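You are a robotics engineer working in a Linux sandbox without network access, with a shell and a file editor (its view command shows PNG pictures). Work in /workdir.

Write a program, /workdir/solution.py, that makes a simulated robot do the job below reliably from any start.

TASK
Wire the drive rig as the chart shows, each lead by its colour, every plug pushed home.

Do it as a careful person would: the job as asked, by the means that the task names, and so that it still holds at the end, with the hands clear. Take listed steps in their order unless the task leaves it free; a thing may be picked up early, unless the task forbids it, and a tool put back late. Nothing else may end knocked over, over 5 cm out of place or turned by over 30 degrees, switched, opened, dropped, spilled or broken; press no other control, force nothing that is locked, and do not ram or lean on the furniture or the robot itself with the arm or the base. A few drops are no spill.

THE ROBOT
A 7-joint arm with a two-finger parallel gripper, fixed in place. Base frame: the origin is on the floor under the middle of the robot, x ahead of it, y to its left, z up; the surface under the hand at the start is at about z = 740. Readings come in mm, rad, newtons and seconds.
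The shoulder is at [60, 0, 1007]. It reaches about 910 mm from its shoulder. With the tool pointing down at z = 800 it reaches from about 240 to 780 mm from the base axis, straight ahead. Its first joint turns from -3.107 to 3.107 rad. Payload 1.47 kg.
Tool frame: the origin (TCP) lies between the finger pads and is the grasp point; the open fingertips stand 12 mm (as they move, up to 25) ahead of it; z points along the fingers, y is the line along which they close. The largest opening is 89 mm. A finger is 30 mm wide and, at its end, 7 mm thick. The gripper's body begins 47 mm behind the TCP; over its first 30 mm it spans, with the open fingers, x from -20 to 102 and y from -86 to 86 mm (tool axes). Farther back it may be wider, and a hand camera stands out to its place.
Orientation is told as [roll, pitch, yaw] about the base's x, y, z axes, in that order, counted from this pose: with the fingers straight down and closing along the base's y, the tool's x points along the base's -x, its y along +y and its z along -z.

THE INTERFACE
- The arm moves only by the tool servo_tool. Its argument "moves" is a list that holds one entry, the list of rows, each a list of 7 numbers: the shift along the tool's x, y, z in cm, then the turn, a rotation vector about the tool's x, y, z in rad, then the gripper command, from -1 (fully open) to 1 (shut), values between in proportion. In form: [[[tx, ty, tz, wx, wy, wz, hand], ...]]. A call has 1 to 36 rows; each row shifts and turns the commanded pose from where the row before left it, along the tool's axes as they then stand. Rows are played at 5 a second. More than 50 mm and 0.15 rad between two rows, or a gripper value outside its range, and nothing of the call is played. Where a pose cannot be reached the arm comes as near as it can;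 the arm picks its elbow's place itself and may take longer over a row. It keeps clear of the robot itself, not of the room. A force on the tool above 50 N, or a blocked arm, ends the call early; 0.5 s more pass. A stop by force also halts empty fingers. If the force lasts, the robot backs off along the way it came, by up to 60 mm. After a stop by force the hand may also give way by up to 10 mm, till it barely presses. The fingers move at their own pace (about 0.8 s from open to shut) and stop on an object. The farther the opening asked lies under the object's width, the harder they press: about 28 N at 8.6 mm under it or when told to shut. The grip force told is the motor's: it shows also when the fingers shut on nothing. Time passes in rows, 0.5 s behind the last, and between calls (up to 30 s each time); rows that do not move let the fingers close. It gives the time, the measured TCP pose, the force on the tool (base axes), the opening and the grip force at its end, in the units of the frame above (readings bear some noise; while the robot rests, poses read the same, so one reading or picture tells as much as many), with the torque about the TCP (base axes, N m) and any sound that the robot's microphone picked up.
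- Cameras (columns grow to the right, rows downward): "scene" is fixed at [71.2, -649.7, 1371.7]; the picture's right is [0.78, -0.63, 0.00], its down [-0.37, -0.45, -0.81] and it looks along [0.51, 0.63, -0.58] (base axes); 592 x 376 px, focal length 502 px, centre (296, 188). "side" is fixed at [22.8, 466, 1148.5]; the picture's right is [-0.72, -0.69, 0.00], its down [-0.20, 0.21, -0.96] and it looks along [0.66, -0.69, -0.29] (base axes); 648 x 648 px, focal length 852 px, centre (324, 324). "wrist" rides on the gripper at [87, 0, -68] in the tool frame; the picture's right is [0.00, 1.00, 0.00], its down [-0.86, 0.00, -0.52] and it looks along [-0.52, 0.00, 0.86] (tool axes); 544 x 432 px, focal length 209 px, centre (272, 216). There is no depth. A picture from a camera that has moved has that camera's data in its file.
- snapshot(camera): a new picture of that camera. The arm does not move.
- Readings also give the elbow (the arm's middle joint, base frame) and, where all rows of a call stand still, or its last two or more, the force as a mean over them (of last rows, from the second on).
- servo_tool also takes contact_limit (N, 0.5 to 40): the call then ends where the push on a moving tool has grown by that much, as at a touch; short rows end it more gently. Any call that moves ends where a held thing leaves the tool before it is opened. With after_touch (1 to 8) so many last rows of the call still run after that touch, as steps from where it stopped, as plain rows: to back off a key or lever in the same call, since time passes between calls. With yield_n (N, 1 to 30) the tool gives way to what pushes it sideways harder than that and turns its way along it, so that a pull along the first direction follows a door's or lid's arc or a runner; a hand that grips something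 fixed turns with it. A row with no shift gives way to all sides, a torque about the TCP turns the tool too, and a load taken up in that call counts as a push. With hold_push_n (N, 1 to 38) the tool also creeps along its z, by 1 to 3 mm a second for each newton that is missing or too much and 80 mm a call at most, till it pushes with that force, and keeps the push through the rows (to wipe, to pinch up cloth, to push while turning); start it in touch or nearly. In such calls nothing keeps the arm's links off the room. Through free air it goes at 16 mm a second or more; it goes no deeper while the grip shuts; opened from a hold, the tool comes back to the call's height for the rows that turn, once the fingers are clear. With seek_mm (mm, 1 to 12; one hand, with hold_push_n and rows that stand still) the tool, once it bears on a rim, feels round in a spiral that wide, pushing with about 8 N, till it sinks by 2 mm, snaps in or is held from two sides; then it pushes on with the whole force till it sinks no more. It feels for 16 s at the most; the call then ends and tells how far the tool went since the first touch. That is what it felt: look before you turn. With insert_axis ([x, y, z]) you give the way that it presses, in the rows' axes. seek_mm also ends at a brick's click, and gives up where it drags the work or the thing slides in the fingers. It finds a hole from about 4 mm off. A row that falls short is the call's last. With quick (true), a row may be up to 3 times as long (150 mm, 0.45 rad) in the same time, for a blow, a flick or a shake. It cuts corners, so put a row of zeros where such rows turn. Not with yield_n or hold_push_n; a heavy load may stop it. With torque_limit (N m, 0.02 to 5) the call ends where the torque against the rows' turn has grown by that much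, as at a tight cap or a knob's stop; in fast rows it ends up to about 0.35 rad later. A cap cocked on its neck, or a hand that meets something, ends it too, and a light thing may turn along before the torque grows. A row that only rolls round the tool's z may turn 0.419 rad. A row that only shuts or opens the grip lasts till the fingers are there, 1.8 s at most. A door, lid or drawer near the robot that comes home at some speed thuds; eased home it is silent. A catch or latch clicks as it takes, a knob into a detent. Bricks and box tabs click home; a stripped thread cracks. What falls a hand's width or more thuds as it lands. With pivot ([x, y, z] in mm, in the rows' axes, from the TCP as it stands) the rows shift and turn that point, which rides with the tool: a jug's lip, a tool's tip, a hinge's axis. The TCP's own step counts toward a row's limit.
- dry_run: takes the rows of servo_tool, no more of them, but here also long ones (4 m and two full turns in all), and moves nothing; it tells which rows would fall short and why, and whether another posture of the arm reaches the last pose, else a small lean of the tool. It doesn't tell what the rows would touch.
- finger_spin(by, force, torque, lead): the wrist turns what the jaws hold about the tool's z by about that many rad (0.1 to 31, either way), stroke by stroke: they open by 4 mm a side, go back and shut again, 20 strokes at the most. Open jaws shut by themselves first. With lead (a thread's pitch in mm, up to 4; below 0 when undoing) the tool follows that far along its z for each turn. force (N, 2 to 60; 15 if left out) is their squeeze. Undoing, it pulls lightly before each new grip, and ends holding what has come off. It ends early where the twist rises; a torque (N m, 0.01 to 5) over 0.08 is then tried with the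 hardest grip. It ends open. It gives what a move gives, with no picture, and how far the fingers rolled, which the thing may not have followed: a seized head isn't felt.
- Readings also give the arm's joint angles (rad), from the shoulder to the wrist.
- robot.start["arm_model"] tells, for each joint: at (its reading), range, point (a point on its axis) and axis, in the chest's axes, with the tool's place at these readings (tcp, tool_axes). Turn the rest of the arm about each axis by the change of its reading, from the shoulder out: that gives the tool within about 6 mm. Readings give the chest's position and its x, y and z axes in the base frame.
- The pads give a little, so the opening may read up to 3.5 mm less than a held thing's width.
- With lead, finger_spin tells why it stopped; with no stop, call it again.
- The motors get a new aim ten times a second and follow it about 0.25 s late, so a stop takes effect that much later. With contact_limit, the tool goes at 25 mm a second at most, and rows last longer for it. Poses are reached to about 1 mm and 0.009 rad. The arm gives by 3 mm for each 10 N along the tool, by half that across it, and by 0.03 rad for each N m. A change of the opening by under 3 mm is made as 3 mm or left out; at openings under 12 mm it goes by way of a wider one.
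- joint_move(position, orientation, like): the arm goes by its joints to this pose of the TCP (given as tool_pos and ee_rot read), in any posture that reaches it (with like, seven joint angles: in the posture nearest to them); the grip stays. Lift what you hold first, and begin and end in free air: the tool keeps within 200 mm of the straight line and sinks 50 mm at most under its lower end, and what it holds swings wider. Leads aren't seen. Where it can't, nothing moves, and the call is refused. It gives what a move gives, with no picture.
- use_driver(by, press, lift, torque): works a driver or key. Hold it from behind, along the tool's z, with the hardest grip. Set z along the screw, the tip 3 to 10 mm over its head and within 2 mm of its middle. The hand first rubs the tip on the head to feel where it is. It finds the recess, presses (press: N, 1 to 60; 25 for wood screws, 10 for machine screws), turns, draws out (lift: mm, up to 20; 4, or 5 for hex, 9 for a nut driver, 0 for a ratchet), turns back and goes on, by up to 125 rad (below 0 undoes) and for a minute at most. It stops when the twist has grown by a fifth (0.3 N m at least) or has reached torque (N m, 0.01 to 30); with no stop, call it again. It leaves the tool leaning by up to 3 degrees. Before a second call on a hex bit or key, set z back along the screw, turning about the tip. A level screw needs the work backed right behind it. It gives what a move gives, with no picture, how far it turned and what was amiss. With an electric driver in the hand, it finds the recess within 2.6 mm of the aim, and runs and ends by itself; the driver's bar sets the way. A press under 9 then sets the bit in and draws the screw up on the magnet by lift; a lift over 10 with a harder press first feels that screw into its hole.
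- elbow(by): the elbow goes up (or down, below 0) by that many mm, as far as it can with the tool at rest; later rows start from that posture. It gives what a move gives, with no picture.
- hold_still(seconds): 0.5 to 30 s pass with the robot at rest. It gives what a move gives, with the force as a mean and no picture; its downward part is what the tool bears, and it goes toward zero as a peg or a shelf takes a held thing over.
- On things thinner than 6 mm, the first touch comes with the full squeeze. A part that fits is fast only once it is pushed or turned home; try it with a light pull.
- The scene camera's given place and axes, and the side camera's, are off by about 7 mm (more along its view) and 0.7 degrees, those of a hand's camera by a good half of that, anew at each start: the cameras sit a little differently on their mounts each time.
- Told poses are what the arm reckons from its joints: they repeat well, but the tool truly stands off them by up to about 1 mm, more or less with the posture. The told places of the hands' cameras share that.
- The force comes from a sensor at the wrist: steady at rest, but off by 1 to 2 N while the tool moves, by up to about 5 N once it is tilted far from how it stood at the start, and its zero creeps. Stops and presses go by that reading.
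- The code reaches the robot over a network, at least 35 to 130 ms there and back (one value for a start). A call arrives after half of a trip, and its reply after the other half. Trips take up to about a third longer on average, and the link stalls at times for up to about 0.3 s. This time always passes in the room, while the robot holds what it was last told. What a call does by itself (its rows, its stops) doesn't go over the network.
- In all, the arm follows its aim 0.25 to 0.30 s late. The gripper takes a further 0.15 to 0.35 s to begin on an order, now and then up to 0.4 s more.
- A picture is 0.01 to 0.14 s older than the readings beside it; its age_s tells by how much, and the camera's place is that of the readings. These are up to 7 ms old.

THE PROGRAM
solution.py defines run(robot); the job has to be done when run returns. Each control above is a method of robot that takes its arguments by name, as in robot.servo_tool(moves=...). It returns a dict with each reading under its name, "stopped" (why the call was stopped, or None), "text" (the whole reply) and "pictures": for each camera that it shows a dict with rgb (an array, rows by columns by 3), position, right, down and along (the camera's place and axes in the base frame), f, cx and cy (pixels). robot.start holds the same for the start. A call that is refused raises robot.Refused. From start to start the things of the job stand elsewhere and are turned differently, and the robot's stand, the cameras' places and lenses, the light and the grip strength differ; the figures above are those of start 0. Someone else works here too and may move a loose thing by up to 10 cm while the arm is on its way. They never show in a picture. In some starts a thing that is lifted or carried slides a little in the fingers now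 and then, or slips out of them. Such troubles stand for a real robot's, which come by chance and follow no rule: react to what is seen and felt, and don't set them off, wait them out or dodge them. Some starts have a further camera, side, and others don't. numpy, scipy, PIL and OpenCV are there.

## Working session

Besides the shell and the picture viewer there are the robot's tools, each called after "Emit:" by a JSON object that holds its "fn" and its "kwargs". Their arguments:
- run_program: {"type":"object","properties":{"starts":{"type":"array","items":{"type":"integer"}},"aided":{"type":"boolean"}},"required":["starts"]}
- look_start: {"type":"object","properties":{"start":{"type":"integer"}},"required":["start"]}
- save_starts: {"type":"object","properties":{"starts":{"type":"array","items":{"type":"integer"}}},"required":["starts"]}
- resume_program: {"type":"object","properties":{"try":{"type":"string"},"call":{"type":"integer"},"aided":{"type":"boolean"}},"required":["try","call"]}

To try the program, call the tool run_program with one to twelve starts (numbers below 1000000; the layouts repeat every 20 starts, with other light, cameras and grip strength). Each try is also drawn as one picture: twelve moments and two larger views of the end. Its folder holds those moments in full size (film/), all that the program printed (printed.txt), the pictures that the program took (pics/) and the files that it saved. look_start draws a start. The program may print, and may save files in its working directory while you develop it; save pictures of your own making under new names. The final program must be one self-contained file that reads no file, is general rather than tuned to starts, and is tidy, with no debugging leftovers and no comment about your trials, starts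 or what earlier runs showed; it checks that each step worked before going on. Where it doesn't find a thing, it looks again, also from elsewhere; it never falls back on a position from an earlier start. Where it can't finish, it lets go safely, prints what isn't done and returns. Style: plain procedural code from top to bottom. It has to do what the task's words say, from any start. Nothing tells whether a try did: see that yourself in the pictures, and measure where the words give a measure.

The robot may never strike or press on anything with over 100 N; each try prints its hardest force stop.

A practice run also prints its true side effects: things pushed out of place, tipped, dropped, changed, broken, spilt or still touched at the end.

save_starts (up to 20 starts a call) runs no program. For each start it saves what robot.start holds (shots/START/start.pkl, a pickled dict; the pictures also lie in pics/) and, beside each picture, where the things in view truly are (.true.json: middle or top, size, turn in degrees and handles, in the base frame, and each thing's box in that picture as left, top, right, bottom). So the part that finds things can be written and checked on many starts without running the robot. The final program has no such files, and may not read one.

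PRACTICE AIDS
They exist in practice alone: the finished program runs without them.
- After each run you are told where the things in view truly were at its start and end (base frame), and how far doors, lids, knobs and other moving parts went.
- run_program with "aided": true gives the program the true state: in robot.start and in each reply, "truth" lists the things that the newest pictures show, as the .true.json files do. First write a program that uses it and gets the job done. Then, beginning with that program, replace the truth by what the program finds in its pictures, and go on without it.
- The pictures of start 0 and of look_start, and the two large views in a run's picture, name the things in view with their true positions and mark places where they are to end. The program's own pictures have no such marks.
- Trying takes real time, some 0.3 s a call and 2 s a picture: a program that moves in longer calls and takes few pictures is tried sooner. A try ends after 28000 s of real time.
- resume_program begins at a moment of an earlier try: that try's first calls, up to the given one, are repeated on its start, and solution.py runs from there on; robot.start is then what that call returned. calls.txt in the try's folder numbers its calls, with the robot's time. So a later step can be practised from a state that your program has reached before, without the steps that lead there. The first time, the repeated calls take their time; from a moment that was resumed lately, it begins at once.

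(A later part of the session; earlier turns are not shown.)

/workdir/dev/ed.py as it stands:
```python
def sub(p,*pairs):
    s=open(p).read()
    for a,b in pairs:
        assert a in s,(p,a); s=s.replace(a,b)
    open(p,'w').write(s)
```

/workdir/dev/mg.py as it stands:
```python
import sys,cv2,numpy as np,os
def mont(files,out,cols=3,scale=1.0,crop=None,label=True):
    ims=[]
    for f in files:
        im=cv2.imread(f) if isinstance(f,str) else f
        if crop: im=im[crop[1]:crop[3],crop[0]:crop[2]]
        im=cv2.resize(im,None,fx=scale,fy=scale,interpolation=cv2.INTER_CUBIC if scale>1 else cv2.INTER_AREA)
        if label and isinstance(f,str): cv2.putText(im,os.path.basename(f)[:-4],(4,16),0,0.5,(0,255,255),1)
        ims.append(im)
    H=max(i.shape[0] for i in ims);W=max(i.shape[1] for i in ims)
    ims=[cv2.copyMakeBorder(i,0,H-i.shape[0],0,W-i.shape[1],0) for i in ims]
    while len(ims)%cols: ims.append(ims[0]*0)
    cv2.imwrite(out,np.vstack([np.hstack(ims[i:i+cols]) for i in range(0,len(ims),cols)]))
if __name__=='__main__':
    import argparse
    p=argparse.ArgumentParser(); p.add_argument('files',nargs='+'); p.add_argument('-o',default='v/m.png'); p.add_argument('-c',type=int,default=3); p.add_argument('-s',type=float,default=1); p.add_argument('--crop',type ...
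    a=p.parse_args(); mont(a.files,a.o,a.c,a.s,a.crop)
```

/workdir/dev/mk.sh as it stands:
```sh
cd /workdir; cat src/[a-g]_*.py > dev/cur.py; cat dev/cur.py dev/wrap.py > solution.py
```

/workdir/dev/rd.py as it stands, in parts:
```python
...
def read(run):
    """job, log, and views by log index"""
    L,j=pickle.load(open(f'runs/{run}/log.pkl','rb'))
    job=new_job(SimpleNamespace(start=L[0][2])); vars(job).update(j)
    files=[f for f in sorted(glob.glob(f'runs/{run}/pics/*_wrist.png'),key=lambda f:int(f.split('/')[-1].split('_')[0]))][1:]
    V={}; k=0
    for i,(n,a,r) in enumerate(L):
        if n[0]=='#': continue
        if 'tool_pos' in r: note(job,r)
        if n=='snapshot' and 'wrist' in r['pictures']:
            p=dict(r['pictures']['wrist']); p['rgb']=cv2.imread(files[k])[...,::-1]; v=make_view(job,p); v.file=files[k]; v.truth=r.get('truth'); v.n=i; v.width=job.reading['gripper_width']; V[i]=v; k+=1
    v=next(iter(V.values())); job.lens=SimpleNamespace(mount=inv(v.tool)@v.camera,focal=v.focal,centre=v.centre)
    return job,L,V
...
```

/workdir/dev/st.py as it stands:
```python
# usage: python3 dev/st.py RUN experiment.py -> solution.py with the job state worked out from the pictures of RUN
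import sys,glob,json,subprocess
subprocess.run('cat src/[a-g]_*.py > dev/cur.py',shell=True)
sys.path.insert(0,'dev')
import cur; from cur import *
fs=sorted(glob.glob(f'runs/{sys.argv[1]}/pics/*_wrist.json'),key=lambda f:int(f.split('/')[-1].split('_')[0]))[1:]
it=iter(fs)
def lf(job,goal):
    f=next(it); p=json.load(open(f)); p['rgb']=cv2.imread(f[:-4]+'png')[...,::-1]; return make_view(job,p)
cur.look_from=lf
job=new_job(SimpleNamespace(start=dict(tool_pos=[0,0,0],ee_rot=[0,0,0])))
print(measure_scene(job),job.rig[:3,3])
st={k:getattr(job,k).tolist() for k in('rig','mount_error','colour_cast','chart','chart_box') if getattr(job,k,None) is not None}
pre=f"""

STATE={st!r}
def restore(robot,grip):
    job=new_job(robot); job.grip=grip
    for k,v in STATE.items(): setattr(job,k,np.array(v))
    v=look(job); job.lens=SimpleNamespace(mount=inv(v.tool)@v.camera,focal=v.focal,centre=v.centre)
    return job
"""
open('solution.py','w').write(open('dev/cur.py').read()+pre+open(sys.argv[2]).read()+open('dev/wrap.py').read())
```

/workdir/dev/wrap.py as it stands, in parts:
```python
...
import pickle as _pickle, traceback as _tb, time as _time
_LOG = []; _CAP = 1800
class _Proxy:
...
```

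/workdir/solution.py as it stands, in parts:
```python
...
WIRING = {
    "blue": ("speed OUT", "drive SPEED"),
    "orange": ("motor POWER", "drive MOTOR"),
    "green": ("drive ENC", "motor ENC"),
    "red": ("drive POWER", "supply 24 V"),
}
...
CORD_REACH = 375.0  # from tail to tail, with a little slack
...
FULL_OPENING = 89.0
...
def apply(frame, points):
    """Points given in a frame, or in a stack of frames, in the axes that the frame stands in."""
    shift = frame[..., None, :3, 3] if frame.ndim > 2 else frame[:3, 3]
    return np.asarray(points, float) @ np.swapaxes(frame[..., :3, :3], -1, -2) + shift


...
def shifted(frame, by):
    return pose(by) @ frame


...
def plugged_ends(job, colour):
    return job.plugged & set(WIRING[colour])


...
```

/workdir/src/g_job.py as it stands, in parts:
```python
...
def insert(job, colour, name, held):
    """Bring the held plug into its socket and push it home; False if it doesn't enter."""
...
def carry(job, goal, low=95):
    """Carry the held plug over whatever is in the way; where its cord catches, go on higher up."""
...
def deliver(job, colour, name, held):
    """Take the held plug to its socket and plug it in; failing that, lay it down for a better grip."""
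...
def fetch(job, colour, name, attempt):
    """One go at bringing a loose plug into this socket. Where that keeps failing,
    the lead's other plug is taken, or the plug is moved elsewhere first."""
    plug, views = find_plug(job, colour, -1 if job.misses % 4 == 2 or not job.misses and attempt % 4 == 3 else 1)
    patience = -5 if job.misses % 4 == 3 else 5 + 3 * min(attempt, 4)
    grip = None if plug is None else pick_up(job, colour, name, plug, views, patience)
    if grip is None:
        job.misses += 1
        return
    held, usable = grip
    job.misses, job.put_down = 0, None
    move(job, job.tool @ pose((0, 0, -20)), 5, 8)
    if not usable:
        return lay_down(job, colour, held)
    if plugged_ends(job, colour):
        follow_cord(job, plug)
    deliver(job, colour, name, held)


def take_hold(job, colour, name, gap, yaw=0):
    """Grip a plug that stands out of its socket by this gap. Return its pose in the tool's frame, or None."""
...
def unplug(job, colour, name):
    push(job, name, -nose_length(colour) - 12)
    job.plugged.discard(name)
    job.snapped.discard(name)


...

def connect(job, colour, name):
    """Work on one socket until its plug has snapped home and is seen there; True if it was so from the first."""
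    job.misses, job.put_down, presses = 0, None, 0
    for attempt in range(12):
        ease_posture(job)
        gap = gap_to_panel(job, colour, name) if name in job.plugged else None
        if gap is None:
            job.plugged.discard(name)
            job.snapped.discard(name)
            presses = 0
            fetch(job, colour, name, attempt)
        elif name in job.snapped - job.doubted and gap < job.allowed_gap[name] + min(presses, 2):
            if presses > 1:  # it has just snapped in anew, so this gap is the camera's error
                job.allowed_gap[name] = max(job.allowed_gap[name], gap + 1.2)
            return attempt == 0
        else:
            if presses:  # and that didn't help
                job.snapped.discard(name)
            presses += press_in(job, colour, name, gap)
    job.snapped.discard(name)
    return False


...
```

Emit:
{"fn": "run_program", "kwargs": {"starts": [230,231,232,233,234,235,236,237,238,239]}}

```text
start 230: the program ran to its end; ended at 675 s after 309 calls; force stops 0; side effects: none; picture: runs/043_start230/film.png
truly, at the start (base frame, mm): blue rig lead middle [321.0, 129.0, 738.0]; blue plug middle [374.0, 16.0, 747.0], turned -143.0 degrees; blue plug middle [413.0, 45.0, 747.0], turned -143.0 degrees; red rig lead middle [691.0, 211.0, 743.0]; red plug middle [640.0, 99.0, 747.0], turned 167.0 degrees; red plug middle [687.0, 88.0, 747.0], turned 167.0 degrees; green rig lead middle [675.0, -200.0, 743.0]; green plug middle [661.0, -72.0, 747.0], turned -16.0 degrees; green plug middle [707.0, -85.0, 747.0], turned -16.0 degrees; orange rig lead middle [398.0, -196.0, 743.0]; orange plug middle [405.0, -71.0, 747.0], turned -14.0 degrees; orange plug middle [452.0, -83.0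, 747.0], turned -14.0 degrees
truly, at the end (base frame, mm): blue rig lead middle [397.0, 101.0, 762.0]; blue plug middle [499.0, -33.0, 782.0], turned -90.0 degrees; blue plug middle [498.0, 235.0, 782.0], turned -89.0 degrees; red rig lead middle [464.0, 112.0, 764.0]; red plug middle [496.0, 10.0, 782.0], turned -92.0 degrees; red plug middle [497.0, 96.0, 782.0], turned -90.0 degrees; green rig lead middle [465.0, -218.0, 768.0]; green plug middle [498.0, -117.0, 782.0], turned -90.0 degrees; green plug middle [498.0, -256.0, 783.0], turned -90.0 degrees; orange rig lead middle [416.0, -265.0, 768.0]; orange plug middle [498.0, -159.0, 782.0], turned -90.0 degrees; orange plug middle [498.0, -304.0, 782.0], turned -90.0 degrees
All four leads are plugged in.

start 231: the program ran to its end; ended at 853 s after 380 calls; force stops 0; side effects: none; picture: runs/043_start231/film.png
truly, at the start (base frame, mm): blue rig lead middle [300.0, 21.0, 743.0]; blue plug middle [221.0, -77.0, 747.0], turned 152.0 degrees; blue plug middle [264.0, -99.0, 747.0], turned 152.0 degrees; red rig lead middle [492.0, 56.0, 743.0]; red plug middle [486.0, -68.0, 747.0], turned -171.0 degrees; red plug middle [534.0, -61.0, 747.0], turned -171.0 degrees; green rig lead middle [515.0, -277.0, 743.0]; green plug middle [501.0, -149.0, 747.0], turned -17.0 degrees; green plug middle [547.0, -163.0, 747.0], turned -17.0 degrees; orange rig lead middle [214.0, -347.0, 743.0]; orange plug middle [232.0, -223.0, 747.0], turned -19.0 degrees; orange plug middle [277.0, -238.0, 747.0], turned -19.0 degrees
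truly, at the end (base frame, mm): blue rig lead middle [295.0, 25.0, 763.0]; blue plug middle [348.0, -133.0, 782.0], turned 90.0 degrees; blue plug middle [349.0, 135.0, 782.0], turned -90.0 degrees; red rig lead middle [323.0, 19.0, 770.0]; red plug middle [346.0, -90.0, 782.0], turned -92.0 degrees; red plug middle [347.0, -4.0, 782.0], turned -90.0 degrees; green rig lead middle [288.0, -334.0, 775.0]; green plug middle [348.0, -217.0, 782.0], turned -90.0 degrees; green plug middle [348.0, -356.0, 782.0], turned -91.0 degrees; orange rig lead middle [234.0, -343.0, 758.0]; orange plug middle [348.0, -259.0, 782.0], turned -90.0 degrees; orange plug middle [348.0, -404.0, 782.0], turned -90.0 degrees
All four leads are plugged in.

start 232: the program ran to its end; ended at 771 s after 339 calls; force stops 0; side effects: none; picture: runs/043_start232/film.png
truly, at the start (base frame, mm): blue rig lead middle [331.0, 131.0, 743.0]; blue plug middle [323.0, 6.0, 747.0], turned -173.0 degrees; blue plug middle [371.0, 12.0, 747.0], turned -173.0 degrees; red rig lead middle [610.0, 139.0, 743.0]; red plug middle [555.0, 27.0, 747.0], turned 165.0 degrees; red plug middle [601.0, 15.0, 747.0], turned 165.0 degrees; green rig lead middle [592.0, -246.0, 743.0]; green plug middle [521.0, -142.0, 747.0], turned 23.0 degrees; green plug middle [565.0, -123.0, 747.0], turned 23.0 degrees; orange rig lead middle [308.0, -242.0, 743.0]; orange plug middle [288.0, -118.0, 747.0], turned -2.0 degrees; orange plug middle [336.0, -120.0, 747.0], turned -2.0 degrees
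truly, at the end (base frame, mm): blue rig lead middle [336.0, 68.0, 767.0]; blue plug middle [399.0, -83.0, 782.0], turned -90.0 degrees; blue plug middle [398.0, 185.0, 783.0], turned -89.0 degrees; red rig lead middle [364.0, 61.0, 765.0]; red plug middle [396.0, -40.0, 782.0], turned -92.0 degrees; red plug middle [396.0, 46.0, 781.0], turned -91.0 degrees; green rig lead middle [303.0, -278.0, 778.0]; green plug middle [398.0, -167.0, 782.0], turned -90.0 degrees; green plug middle [398.0, -306.0, 783.0], turned -91.0 degrees; orange rig lead middle [328.0, -305.0, 761.0]; orange plug middle [398.0, -209.0, 782.0], turned -90.0 degrees; orange plug middle [398.0, -354.0, 782.0], turned -90.0 degrees
All four leads are plugged in.

start 233: the program ran to its end; ended at 1142 s after 586 calls; force stops 0; side effects: none; picture: runs/043_start233/film.png
truly, at the start (base frame, mm): blue rig lead middle [331.0, 112.0, 743.0]; blue plug middle [287.0, 11.0, 747.0], turned 146.0 degrees; blue plug middle [327.0, -16.0, 747.0], turned 146.0 degrees; red rig lead middle [469.0, 140.0, 743.0]; red plug middle [472.0, 16.0, 747.0], turned -167.0 degrees; red plug middle [518.0, 27.0, 747.0], turned -167.0 degrees; green rig lead middle [526.0, -344.0, 743.0]; green plug middle [488.0, -221.0, 747.0], turned -5.0 degrees; green plug middle [536.0, -225.0, 747.0], turned -5.0 degrees; orange rig lead middle [283.0, -285.0, 743.0]; orange plug middle [218.0, -178.0, 747.0], turned 20.0 degrees; orange plug middle [262.0, -161.0, 747.0], turned 20.0 degrees; wiring chart middle [713.0, -154.0, 873.0], turned -93.0 degrees
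truly, at the end (base frame, mm): blue rig lead middle [289.0, 62.0, 765.0]; blue plug middle [348.0, -83.0, 782.0], turned -90.0 degrees; blue plug middle [348.0, 185.0, 782.0], turned -90.0 degrees; red rig lead middle [324.0, 70.0, 772.0]; red plug middle [346.0, -40.0, 782.0], turned -93.0 degrees; red plug middle [346.0, 46.0, 782.0], turned -91.0 degrees; green rig lead middle [233.0, -253.0, 758.0]; green plug middle [348.0, -167.0, 782.0], turned -90.0 degrees; green plug middle [348.0, -306.0, 781.0], turned -90.0 degrees; orange rig lead middle [300.0, -318.0, 762.0]; orange plug middle [348.0, -209.0, 782.0], turned -91.0 degrees; orange plug middle [348.0, -354.0, 782.0], turned -90.0 degrees; wiring chart middle [713.0, -154.0, 873.0], turned -93.0 degrees
All four leads are plugged in.

start 234: the program ran to its end; ended at 756 s after 328 calls; force stops 0; side effects: none; picture: runs/043_start234/film.png
truly, at the start (base frame, mm): blue rig lead middle [292.0, -32.0, 743.0]; blue plug middle [277.0, -156.0, 747.0], turned -176.0 degrees; blue plug middle [325.0, -153.0, 747.0], turned -176.0 degrees; red rig lead middle [583.0, -7.0, 743.0]; red plug middle [550.0, -126.0, 747.0], turned 176.0 degrees; red plug middle [598.0, -130.0, 747.0], turned 176.0 degrees; green rig lead middle [642.0, -421.0, 743.0]; green plug middle [559.0, -326.0, 747.0], turned 30.0 degrees; green plug middle [601.0, -302.0, 747.0], turned 30.0 degrees; orange rig lead middle [361.0, -382.0, 743.0]; orange plug middle [307.0, -269.0, 747.0], turned 15.0 degrees; orange plug middle [354.0, -257.0, 747.0], turned 15.0 degrees
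truly, at the end (base frame, mm): blue rig lead middle [306.0, 13.0, 770.0]; blue plug middle [398.0, -133.0, 782.0], turned 90.0 degrees; blue plug middle [399.0, 135.0, 782.0], turned -90.0 degrees; red rig lead middle [340.0, 9.0, 765.0]; red plug middle [396.0, -90.0, 782.0], turned -92.0 degrees; red plug middle [397.0, -4.0, 782.0], turned -90.0 degrees; green rig lead middle [307.0, -337.0, 775.0]; green plug middle [398.0, -217.0, 782.0], turned -90.0 degrees; green plug middle [398.0, -356.0, 782.0], turned -91.0 degrees; orange rig lead middle [352.0, -371.0, 763.0]; orange plug middle [398.0, -259.0, 782.0], turned -90.0 degrees; orange plug middle [398.0, -404.0, 782.0], turned -90.0 degrees
All four leads are plugged in.

start 235: the program ran to its end; ended at 907 s after 414 calls; force stops 0; side effects: none; picture: runs/043_start235/film.png
truly, at the start (base frame, mm): blue rig lead middle [371.0, 135.0, 743.0]; blue plug middle [354.0, 11.0, 747.0], turned -177.0 degrees; blue plug middle [402.0, 14.0, 747.0], turned -177.0 degrees; red rig lead middle [584.0, 142.0, 743.0]; red plug middle [558.0, 21.0, 747.0], turned 179.0 degrees; red plug middle [606.0, 20.0, 747.0], turned 179.0 degrees; green rig lead middle [601.0, -194.0, 743.0]; green plug middle [562.0, -75.0, 747.0], turned 8.0 degrees; green plug middle [609.0, -69.0, 747.0], turned 7.0 degrees; orange rig lead middle [370.0, -226.0, 743.0]; orange plug middle [375.0, -101.0, 747.0], turned -13.0 degrees; orange plug middle [421.0, -112.0, 747.0], turned -13.0 degrees
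truly, at the end (base frame, mm): blue rig lead middle [387.0, 168.0, 766.0]; blue plug middle [449.0, 17.0, 782.0], turned -90.0 degrees; blue plug middle [448.0, 285.0, 782.0], turned -90.0 degrees; red rig lead middle [362.0, 163.0, 771.0]; red plug middle [447.0, 59.0, 782.0], turned -91.0 degrees; red plug middle [447.0, 146.0, 782.0], turned -90.0 degrees; green rig lead middle [340.0, -168.0, 764.0]; green plug middle [448.0, -67.0, 782.0], turned -91.0 degrees; green plug middle [448.0, -206.0, 782.0], turned -90.0 degrees; orange rig lead middle [332.0, -187.0, 758.0]; orange plug middle [448.0, -109.0, 782.0], turned -90.0 degrees; orange plug middle [448.0, -254.0, 782.0], turned -90.0 degrees
All four leads are plugged in.

start 236: the program ran to its end; ended at 846 s after 364 calls; force stops 0; side effects: none; picture: runs/043_start236/film.png
truly, at the start (base frame, mm): blue rig lead middle [334.0, 58.0, 743.0]; blue plug middle [284.0, -50.0, 747.0], turned 155.0 degrees; blue plug middle [328.0, -70.0, 747.0], turned 155.0 degrees; red rig lead middle [534.0, 103.0, 743.0]; red plug middle [518.0, -23.0, 747.0], turned -164.0 degrees; red plug middle [564.0, -10.0, 747.0], turned -164.0 degrees; green rig lead middle [599.0, -279.0, 743.0]; green plug middle [564.0, -159.0, 747.0], turned 5.0 degrees; green plug middle [612.0, -154.0, 747.0], turned 5.0 degrees; orange rig lead middle [264.0, -278.0, 743.0]; orange plug middle [267.0, -153.0, 747.0], turned -12.0 degrees; orange plug middle [313.0, -163.0, 747.0], turned -12.0 degrees
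truly, at the end (base frame, mm): blue rig lead middle [346.0, 66.0, 764.0]; blue plug middle [398.0, -83.0, 782.0], turned -90.0 degrees; blue plug middle [398.0, 185.0, 782.0], turned -89.0 degrees; red rig lead middle [377.0, 70.0, 770.0]; red plug middle [396.0, -40.0, 782.0], turned -92.0 degrees; red plug middle [396.0, 46.0, 781.0], turned -90.0 degrees; green rig lead middle [294.0, -242.0, 760.0]; green plug middle [398.0, -167.0, 782.0], turned -90.0 degrees; green plug middle [398.0, -306.0, 782.0], turned -90.0 degrees; orange rig lead middle [310.0, -314.0, 760.0]; orange plug middle [398.0, -209.0, 782.0], turned -90.0 degrees; orange plug middle [398.0, -354.0, 782.0], turned -90.0 degrees
All four leads are plugged in.

start 237: the program ran to its end; ended at 690 s after 308 calls; force stops 0; side effects: none; picture: runs/043_start237/film.png
truly, at the start (base frame, mm): blue rig lead middle [343.0, 167.0, 742.0]; blue plug middle [378.0, 47.0, 747.0], turned -153.0 degrees; blue plug middle [420.0, 69.0, 747.0], turned -153.0 degrees; red rig lead middle [633.0, 237.0, 743.0]; red plug middle [640.0, 113.0, 747.0], turned -166.0 degrees; red plug middle [686.0, 125.0, 747.0], turned -166.0 degrees; green rig lead middle [732.0, -146.0, 743.0]; green plug middle [650.0, -51.0, 747.0], turned 30.0 degrees; green plug middle [691.0, -27.0, 747.0], turned 30.0 degrees; orange rig lead middle [415.0, -189.0, 743.0]; orange plug middle [368.0, -73.0, 747.0], turned 11.0 degrees; orange plug middle [416.0, -64.0, 747.0], turned 11.0 degrees
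truly, at the end (base frame, mm): blue rig lead middle [397.0, 152.0, 762.0]; blue plug middle [498.0, 17.0, 783.0], turned -91.0 degrees; blue plug middle [498.0, 285.0, 782.0], turned -90.0 degrees; red rig lead middle [463.0, 161.0, 768.0]; red plug middle [496.0, 60.0, 782.0], turned -92.0 degrees; red plug middle [497.0, 146.0, 783.0], turned -90.0 degrees; green rig lead middle [419.0, -181.0, 778.0]; green plug middle [498.0, -67.0, 782.0], turned -90.0 degrees; green plug middle [498.0, -206.0, 782.0], turned -90.0 degrees; orange rig lead middle [439.0, -221.0, 762.0]; orange plug middle [498.0, -109.0, 782.0], turned -90.0 degrees; orange plug middle [498.0, -254.0, 782.0], turned -90.0 degrees
All four leads are plugged in.

start 238: the program ran to its end; ended at 6524 s after 2451 calls; force stops 0; side effects: none; picture: runs/043_start238/film.png
truly, at the start (base frame, mm): blue rig lead middle [307.0, -39.0, 743.0]; blue plug middle [345.0, -159.0, 747.0], turned -151.0 degrees; blue plug middle [387.0, -136.0, 747.0], turned -151.0 degrees; red rig lead middle [685.0, -40.0, 743.0]; red plug middle [616.0, -133.0, 747.0], turned 141.0 degrees; red plug middle [653.0, -163.0, 747.0], turned 141.0 degrees; green rig lead middle [619.0, -371.0, 743.0]; green plug middle [607.0, -243.0, 747.0], turned -18.0 degrees; green plug middle [653.0, -258.0, 747.0], turned -18.0 degrees; orange rig lead middle [333.0, -412.0, 743.0]; orange plug middle [333.0, -287.0, 747.0], turned -11.0 degrees; orange plug middle [381.0, -297.0, 747.0], turned -11.0 degrees
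truly, at the end (base frame, mm): blue rig lead middle [346.0, -52.0, 759.0]; blue plug middle [448.0, -183.0, 782.0], turned -90.0 degrees; blue plug middle [447.0, 84.0, 781.0], turned -87.0 degrees; red rig lead middle [423.0, -31.0, 771.0]; red plug middle [446.0, -140.0, 782.0], turned -92.0 degrees; red plug middle [447.0, -54.0, 782.0], turned -90.0 degrees; green rig lead middle [395.0, -87.0, 766.0]; green plug middle [448.0, -266.0, 782.0], turned -93.0 degrees; green plug middle [445.0, 70.0, 764.0], turned 21.0 degrees; orange rig lead middle [334.0, -390.0, 761.0]; orange plug middle [448.0, -309.0, 782.0], turned -90.0 degrees; orange plug middle [448.0, -453.0, 782.0], turned -92.0 degrees
Not done: green into motor ENC.

start 239: the program ran to its end; ended at 905 s after 395 calls; force stops 0; side effects: none; picture: runs/043_start239/film.png
truly, at the start (base frame, mm): blue rig lead middle [449.0, -77.0, 743.0]; blue plug middle [403.0, -194.0, 747.0], turned 170.0 degrees; blue plug middle [450.0, -202.0, 747.0], turned 169.0 degrees; red rig lead middle [645.0, -48.0, 743.0]; red plug middle [648.0, -175.0, 747.0], turned -155.0 degrees; red plug middle [691.0, -155.0, 747.0], turned -155.0 degrees; green rig lead middle [672.0, -366.0, 743.0]; green plug middle [628.0, -248.0, 747.0], turned 9.0 degrees; green plug middle [675.0, -240.0, 747.0], turned 9.0 degrees; orange rig lead middle [407.0, -444.0, 743.0]; orange plug middle [414.0, -319.0, 747.0], turned -14.0 degrees; orange plug middle [461.0, -330.0, 747.0], turned -14.0 degrees
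truly, at the end (base frame, mm): blue rig lead middle [429.0, -56.0, 766.0]; blue plug middle [498.0, -183.0, 782.0], turned 90.0 degrees; blue plug middle [498.0, 85.0, 782.0], turned -90.0 degrees; red rig lead middle [388.0, -62.0, 773.0]; red plug middle [496.0, -141.0, 781.0], turned -90.0 degrees; red plug middle [497.0, -55.0, 782.0], turned -90.0 degrees; green rig lead middle [391.0, -368.0, 764.0]; green plug middle [498.0, -267.0, 782.0], turned -90.0 degrees; green plug middle [498.0, -406.0, 782.0], turned -90.0 degrees; orange rig lead middle [382.0, -385.0, 759.0]; orange plug middle [498.0, -309.0, 782.0], turned -90.0 degrees; orange plug middle [497.0, -454.0, 782.0], turned -91.0 degrees
All four leads are plugged in.
```

```bash
cd /workdir/runs/043_start238/pics; ls | grep -c wrist.png;  python3 ../../../dev/mg.py $(ls | grep 'wrist.png' | sed 's/_wrist.png//' | sort -n | awk '$1>165 && $1<420' | awk '{printf "%03d_wrist.png ", $1}') -c 10 -s 0.35 -o /workdir/v/m.png
```

```text
1113
```

View /workdir/v/m.png

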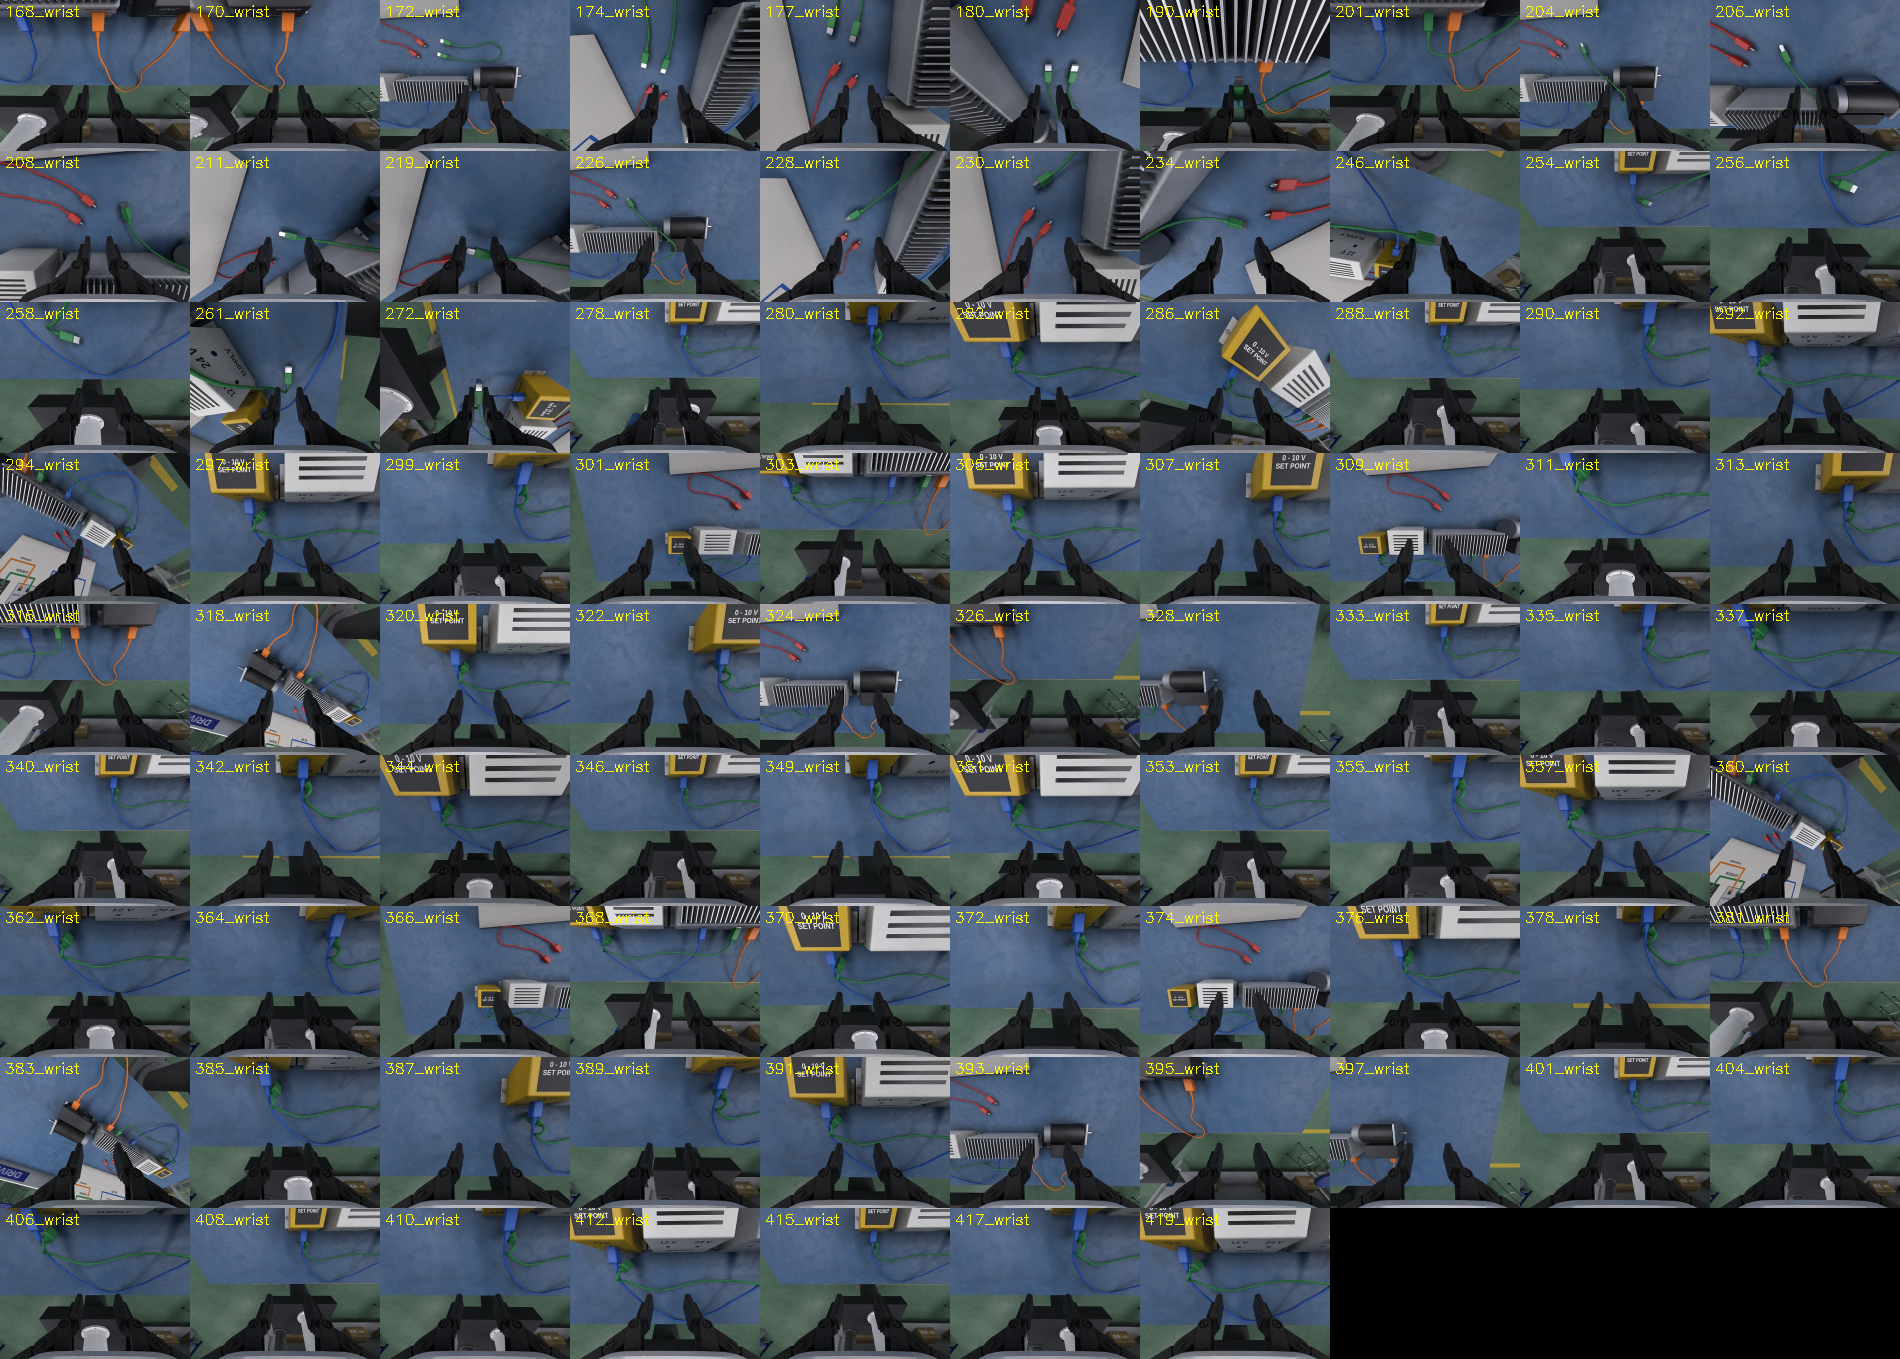

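```bash
cd /workdir && python3 - <<'EOF'
import sys; sys.path.insert(0,'dev')
from ed import sub
sub('src/g_job.py',
('''        job.misses += 1
        return
''','''        job.misses += 2 if plug is None else 1
        return
'''),
('''def connect(job, colour, name):
''','''def lay_out_anew(job, colour):
    """Free a plug that can't be got at: unplug the lead's other end, lift the whole lead by it,
    and lay it along the front of the rig on the way back to that socket."""
    name = min(plugged_ends(job, colour))
    held = take_hold(job, colour, name, 0)
    if held is not None:
        unplug(job, colour, name)
        carry(job, shifted(job.tool, job.rig[:3, :3] @ [-15, -np.copysign(280, job.tool[1, 3]), CORD_REACH + 65]))
        job.last_seen[colour], job.put_down, job.misses = job.tool[:3, 3], None, 0
        deliver(job, colour, name, held)


def connect(job, colour, name):
'''),
('''            presses = 0
            fetch(''','''            presses = 0
            if plugged_ends(job, colour) and (job.misses >= 4 or attempt == 7):
                lay_out_anew(job, colour)
            fetch('''))
EOF
cat > dev/x8.py <<'EOF'


def run(robot):
    job=restore(robot,1-2*25/FULL_OPENING)
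    job.plugged=set(WIRING['blue']+WIRING['orange']+('drive ENC',)); job.snapped=set(job.plugged)
    job.last_seen['red']=apply(job.rig,(150,100,0))
    _c=carry
    def c2(job,goal,*a):
        r=_c(job,goal,*a)
        if goal[2,3]>1100: print('top',r,job.tool[:3,3].round(),job.reading['text'][:100]); robot.snapshot(camera='scene')
        return r
    globals()['carry']=c2
    lay_out_anew(job,'green'); robot.snapshot(camera='scene')
    connect(job,'green','motor ENC'); connect(job,'green','drive ENC')
    print(job.snapped-job.doubted,job.astray)
EOF
python3 dev/st.py 043_start238 dev/x8.py; sed -i 's/_CAP = 1800/_CAP = 1300/' solution.py
cd runs/043_start238; n=$(ls pics | grep 'wrist.png' | sed 's/_wrist.png//' | sort -n | awk '$1>0 && $1<=278' | wc -l); grep snapshot calls.txt | sed -n "${n}p"
```

```text
True [ 459.37357651 -225.67263862  739.21726027]
239 554.8 s snapshot
```

Emit:
{"fn": "resume_program", "kwargs": {"try": "043_start238", "call": 239}}

```text
start 238: the program ran to its end; ended at 713 s after 58 calls; force stops 0; side effects: none; picture: runs/044_start238/film.png
truly, at the start (base frame, mm): blue rig lead middle [307.0, -39.0, 743.0]; blue plug middle [345.0, -159.0, 747.0], turned -151.0 degrees; blue plug middle [387.0, -136.0, 747.0], turned -151.0 degrees; red rig lead middle [685.0, -40.0, 743.0]; red plug middle [616.0, -133.0, 747.0], turned 141.0 degrees; red plug middle [653.0, -163.0, 747.0], turned 141.0 degrees; green rig lead middle [619.0, -371.0, 743.0]; green plug middle [607.0, -243.0, 747.0], turned -18.0 degrees; green plug middle [653.0, -258.0, 747.0], turned -18.0 degrees; orange rig lead middle [333.0, -412.0, 743.0]; orange plug middle [333.0, -287.0, 747.0], turned -11.0 degrees; orange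 plug middle [381.0, -297.0, 747.0], turned -11.0 degrees
truly, at the end (base frame, mm): blue rig lead middle [347.0, -49.0, 761.0]; blue plug middle [448.0, -183.0, 782.0], turned -90.0 degrees; blue plug middle [448.0, 84.0, 782.0], turned -89.0 degrees; red rig lead middle [685.0, -40.0, 743.0]; red plug middle [616.0, -133.0, 747.0], turned 141.0 degrees; red plug middle [653.0, -163.0, 747.0], turned 141.0 degrees; green rig lead middle [354.0, -303.0, 757.0]; green plug middle [448.0, -267.0, 782.0], turned -90.0 degrees; green plug middle [448.0, -405.0, 782.0], turned 88.0 degrees; orange rig lead middle [335.0, -390.0, 759.0]; orange plug middle [448.0, -309.0, 782.0], turned -90.0 degrees; orange plug middle [447.0, -453.0, 782.0], turned -92.0 degrees
top True [ 396.   12. 1236.] clock: 589.2
tool_pos: [396.5, 12.4, 1236.5]
ee_rot: [-0.001, -0.005, 3.142]
contact_force: [0.1, 0.
{'drive ENC', 'speed OUT', 'drive MOTOR', 'motor POWER', 'drive SPEED', 'motor ENC'} {}
cpu 16 calls 59 pics 11
```

```bash
cd /workdir && python3 dev/br.py 044_start238 | cut -c1-300; cd runs/044_start238/pics; python3 ../../../dev/mg.py $(ls | grep png | sort -n | tail -12 | head -8) -c 4 -s 0.7 -o /workdir/v/m.png
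```

```text
== 044_start238 rig [ 459. -226.]
 <pop> held1.3 <snap> drive ENC:in
[38] t636 green (1 fits) at [-121  179   11] rpy [-34   3 136] m1.5 g3/26 g3/26 pick w15.6 held1.2 seek <snap> motor ENC:in JM gap-0.3 gap-1.0
end 712.7
```

View /workdir/v/m.png

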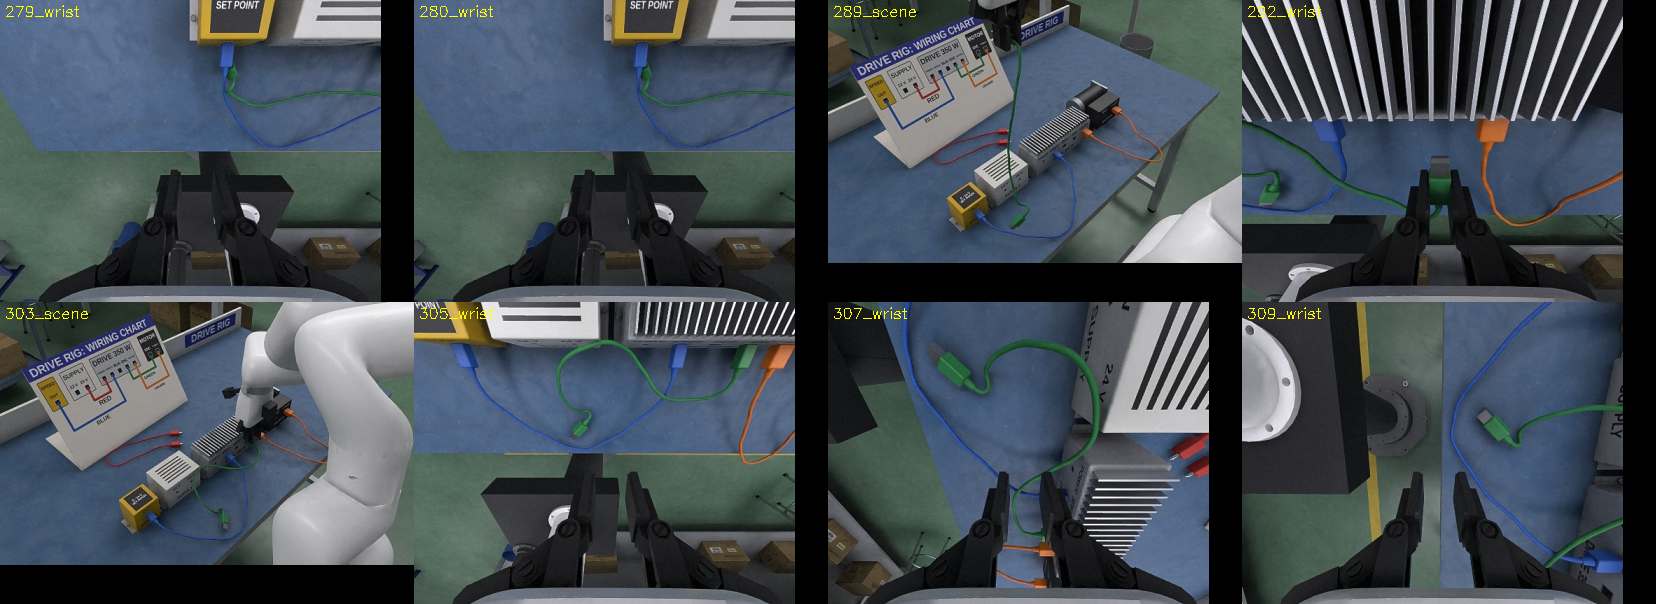

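```bash
cd /workdir && sh dev/mk.sh && cp dev/cur.py solution.py && cp solution.py dev/final_v7.py && grep -cE '_LOG|pickle|STATE' solution.py; awk 'length>120' solution.py | wc -l; wc -l solution.py; diff dev/final_v6.py solution.py; python3 -m py_compile solution.py && echo ok
```

```text
0
0
1280 solution.py
1095c1095
<         job.misses += 1
---
>         job.misses += 2 if plug is None else 1
1141a1142,1153
> def lay_out_anew(job, colour):
>     """Free a plug that can't be got at: unplug the lead's other end, lift the whole lead by it,
>     and lay it along the front of the rig on the way back to that socket."""
>     name = min(plugged_ends(job, colour))
>     held = take_hold(job, colour, name, 0)
>     if held is not None:
>         unplug(job, colour, name)
>         carry(job, shifted(job.tool, job.rig[:3, :3] @ [-15, -np.copysign(280, job.tool[1, 3]), CORD_REACH + 65]))
>         job.last_seen[colour], job.put_down, job.misses = job.tool[:3, 3], None, 0
>         deliver(job, colour, name, held)
> 
> 
1151a1164,1165
>             if plugged_ends(job, colour) and (job.misses >= 4 or attempt == 7):
>                 lay_out_anew(job, colour)
ok
```

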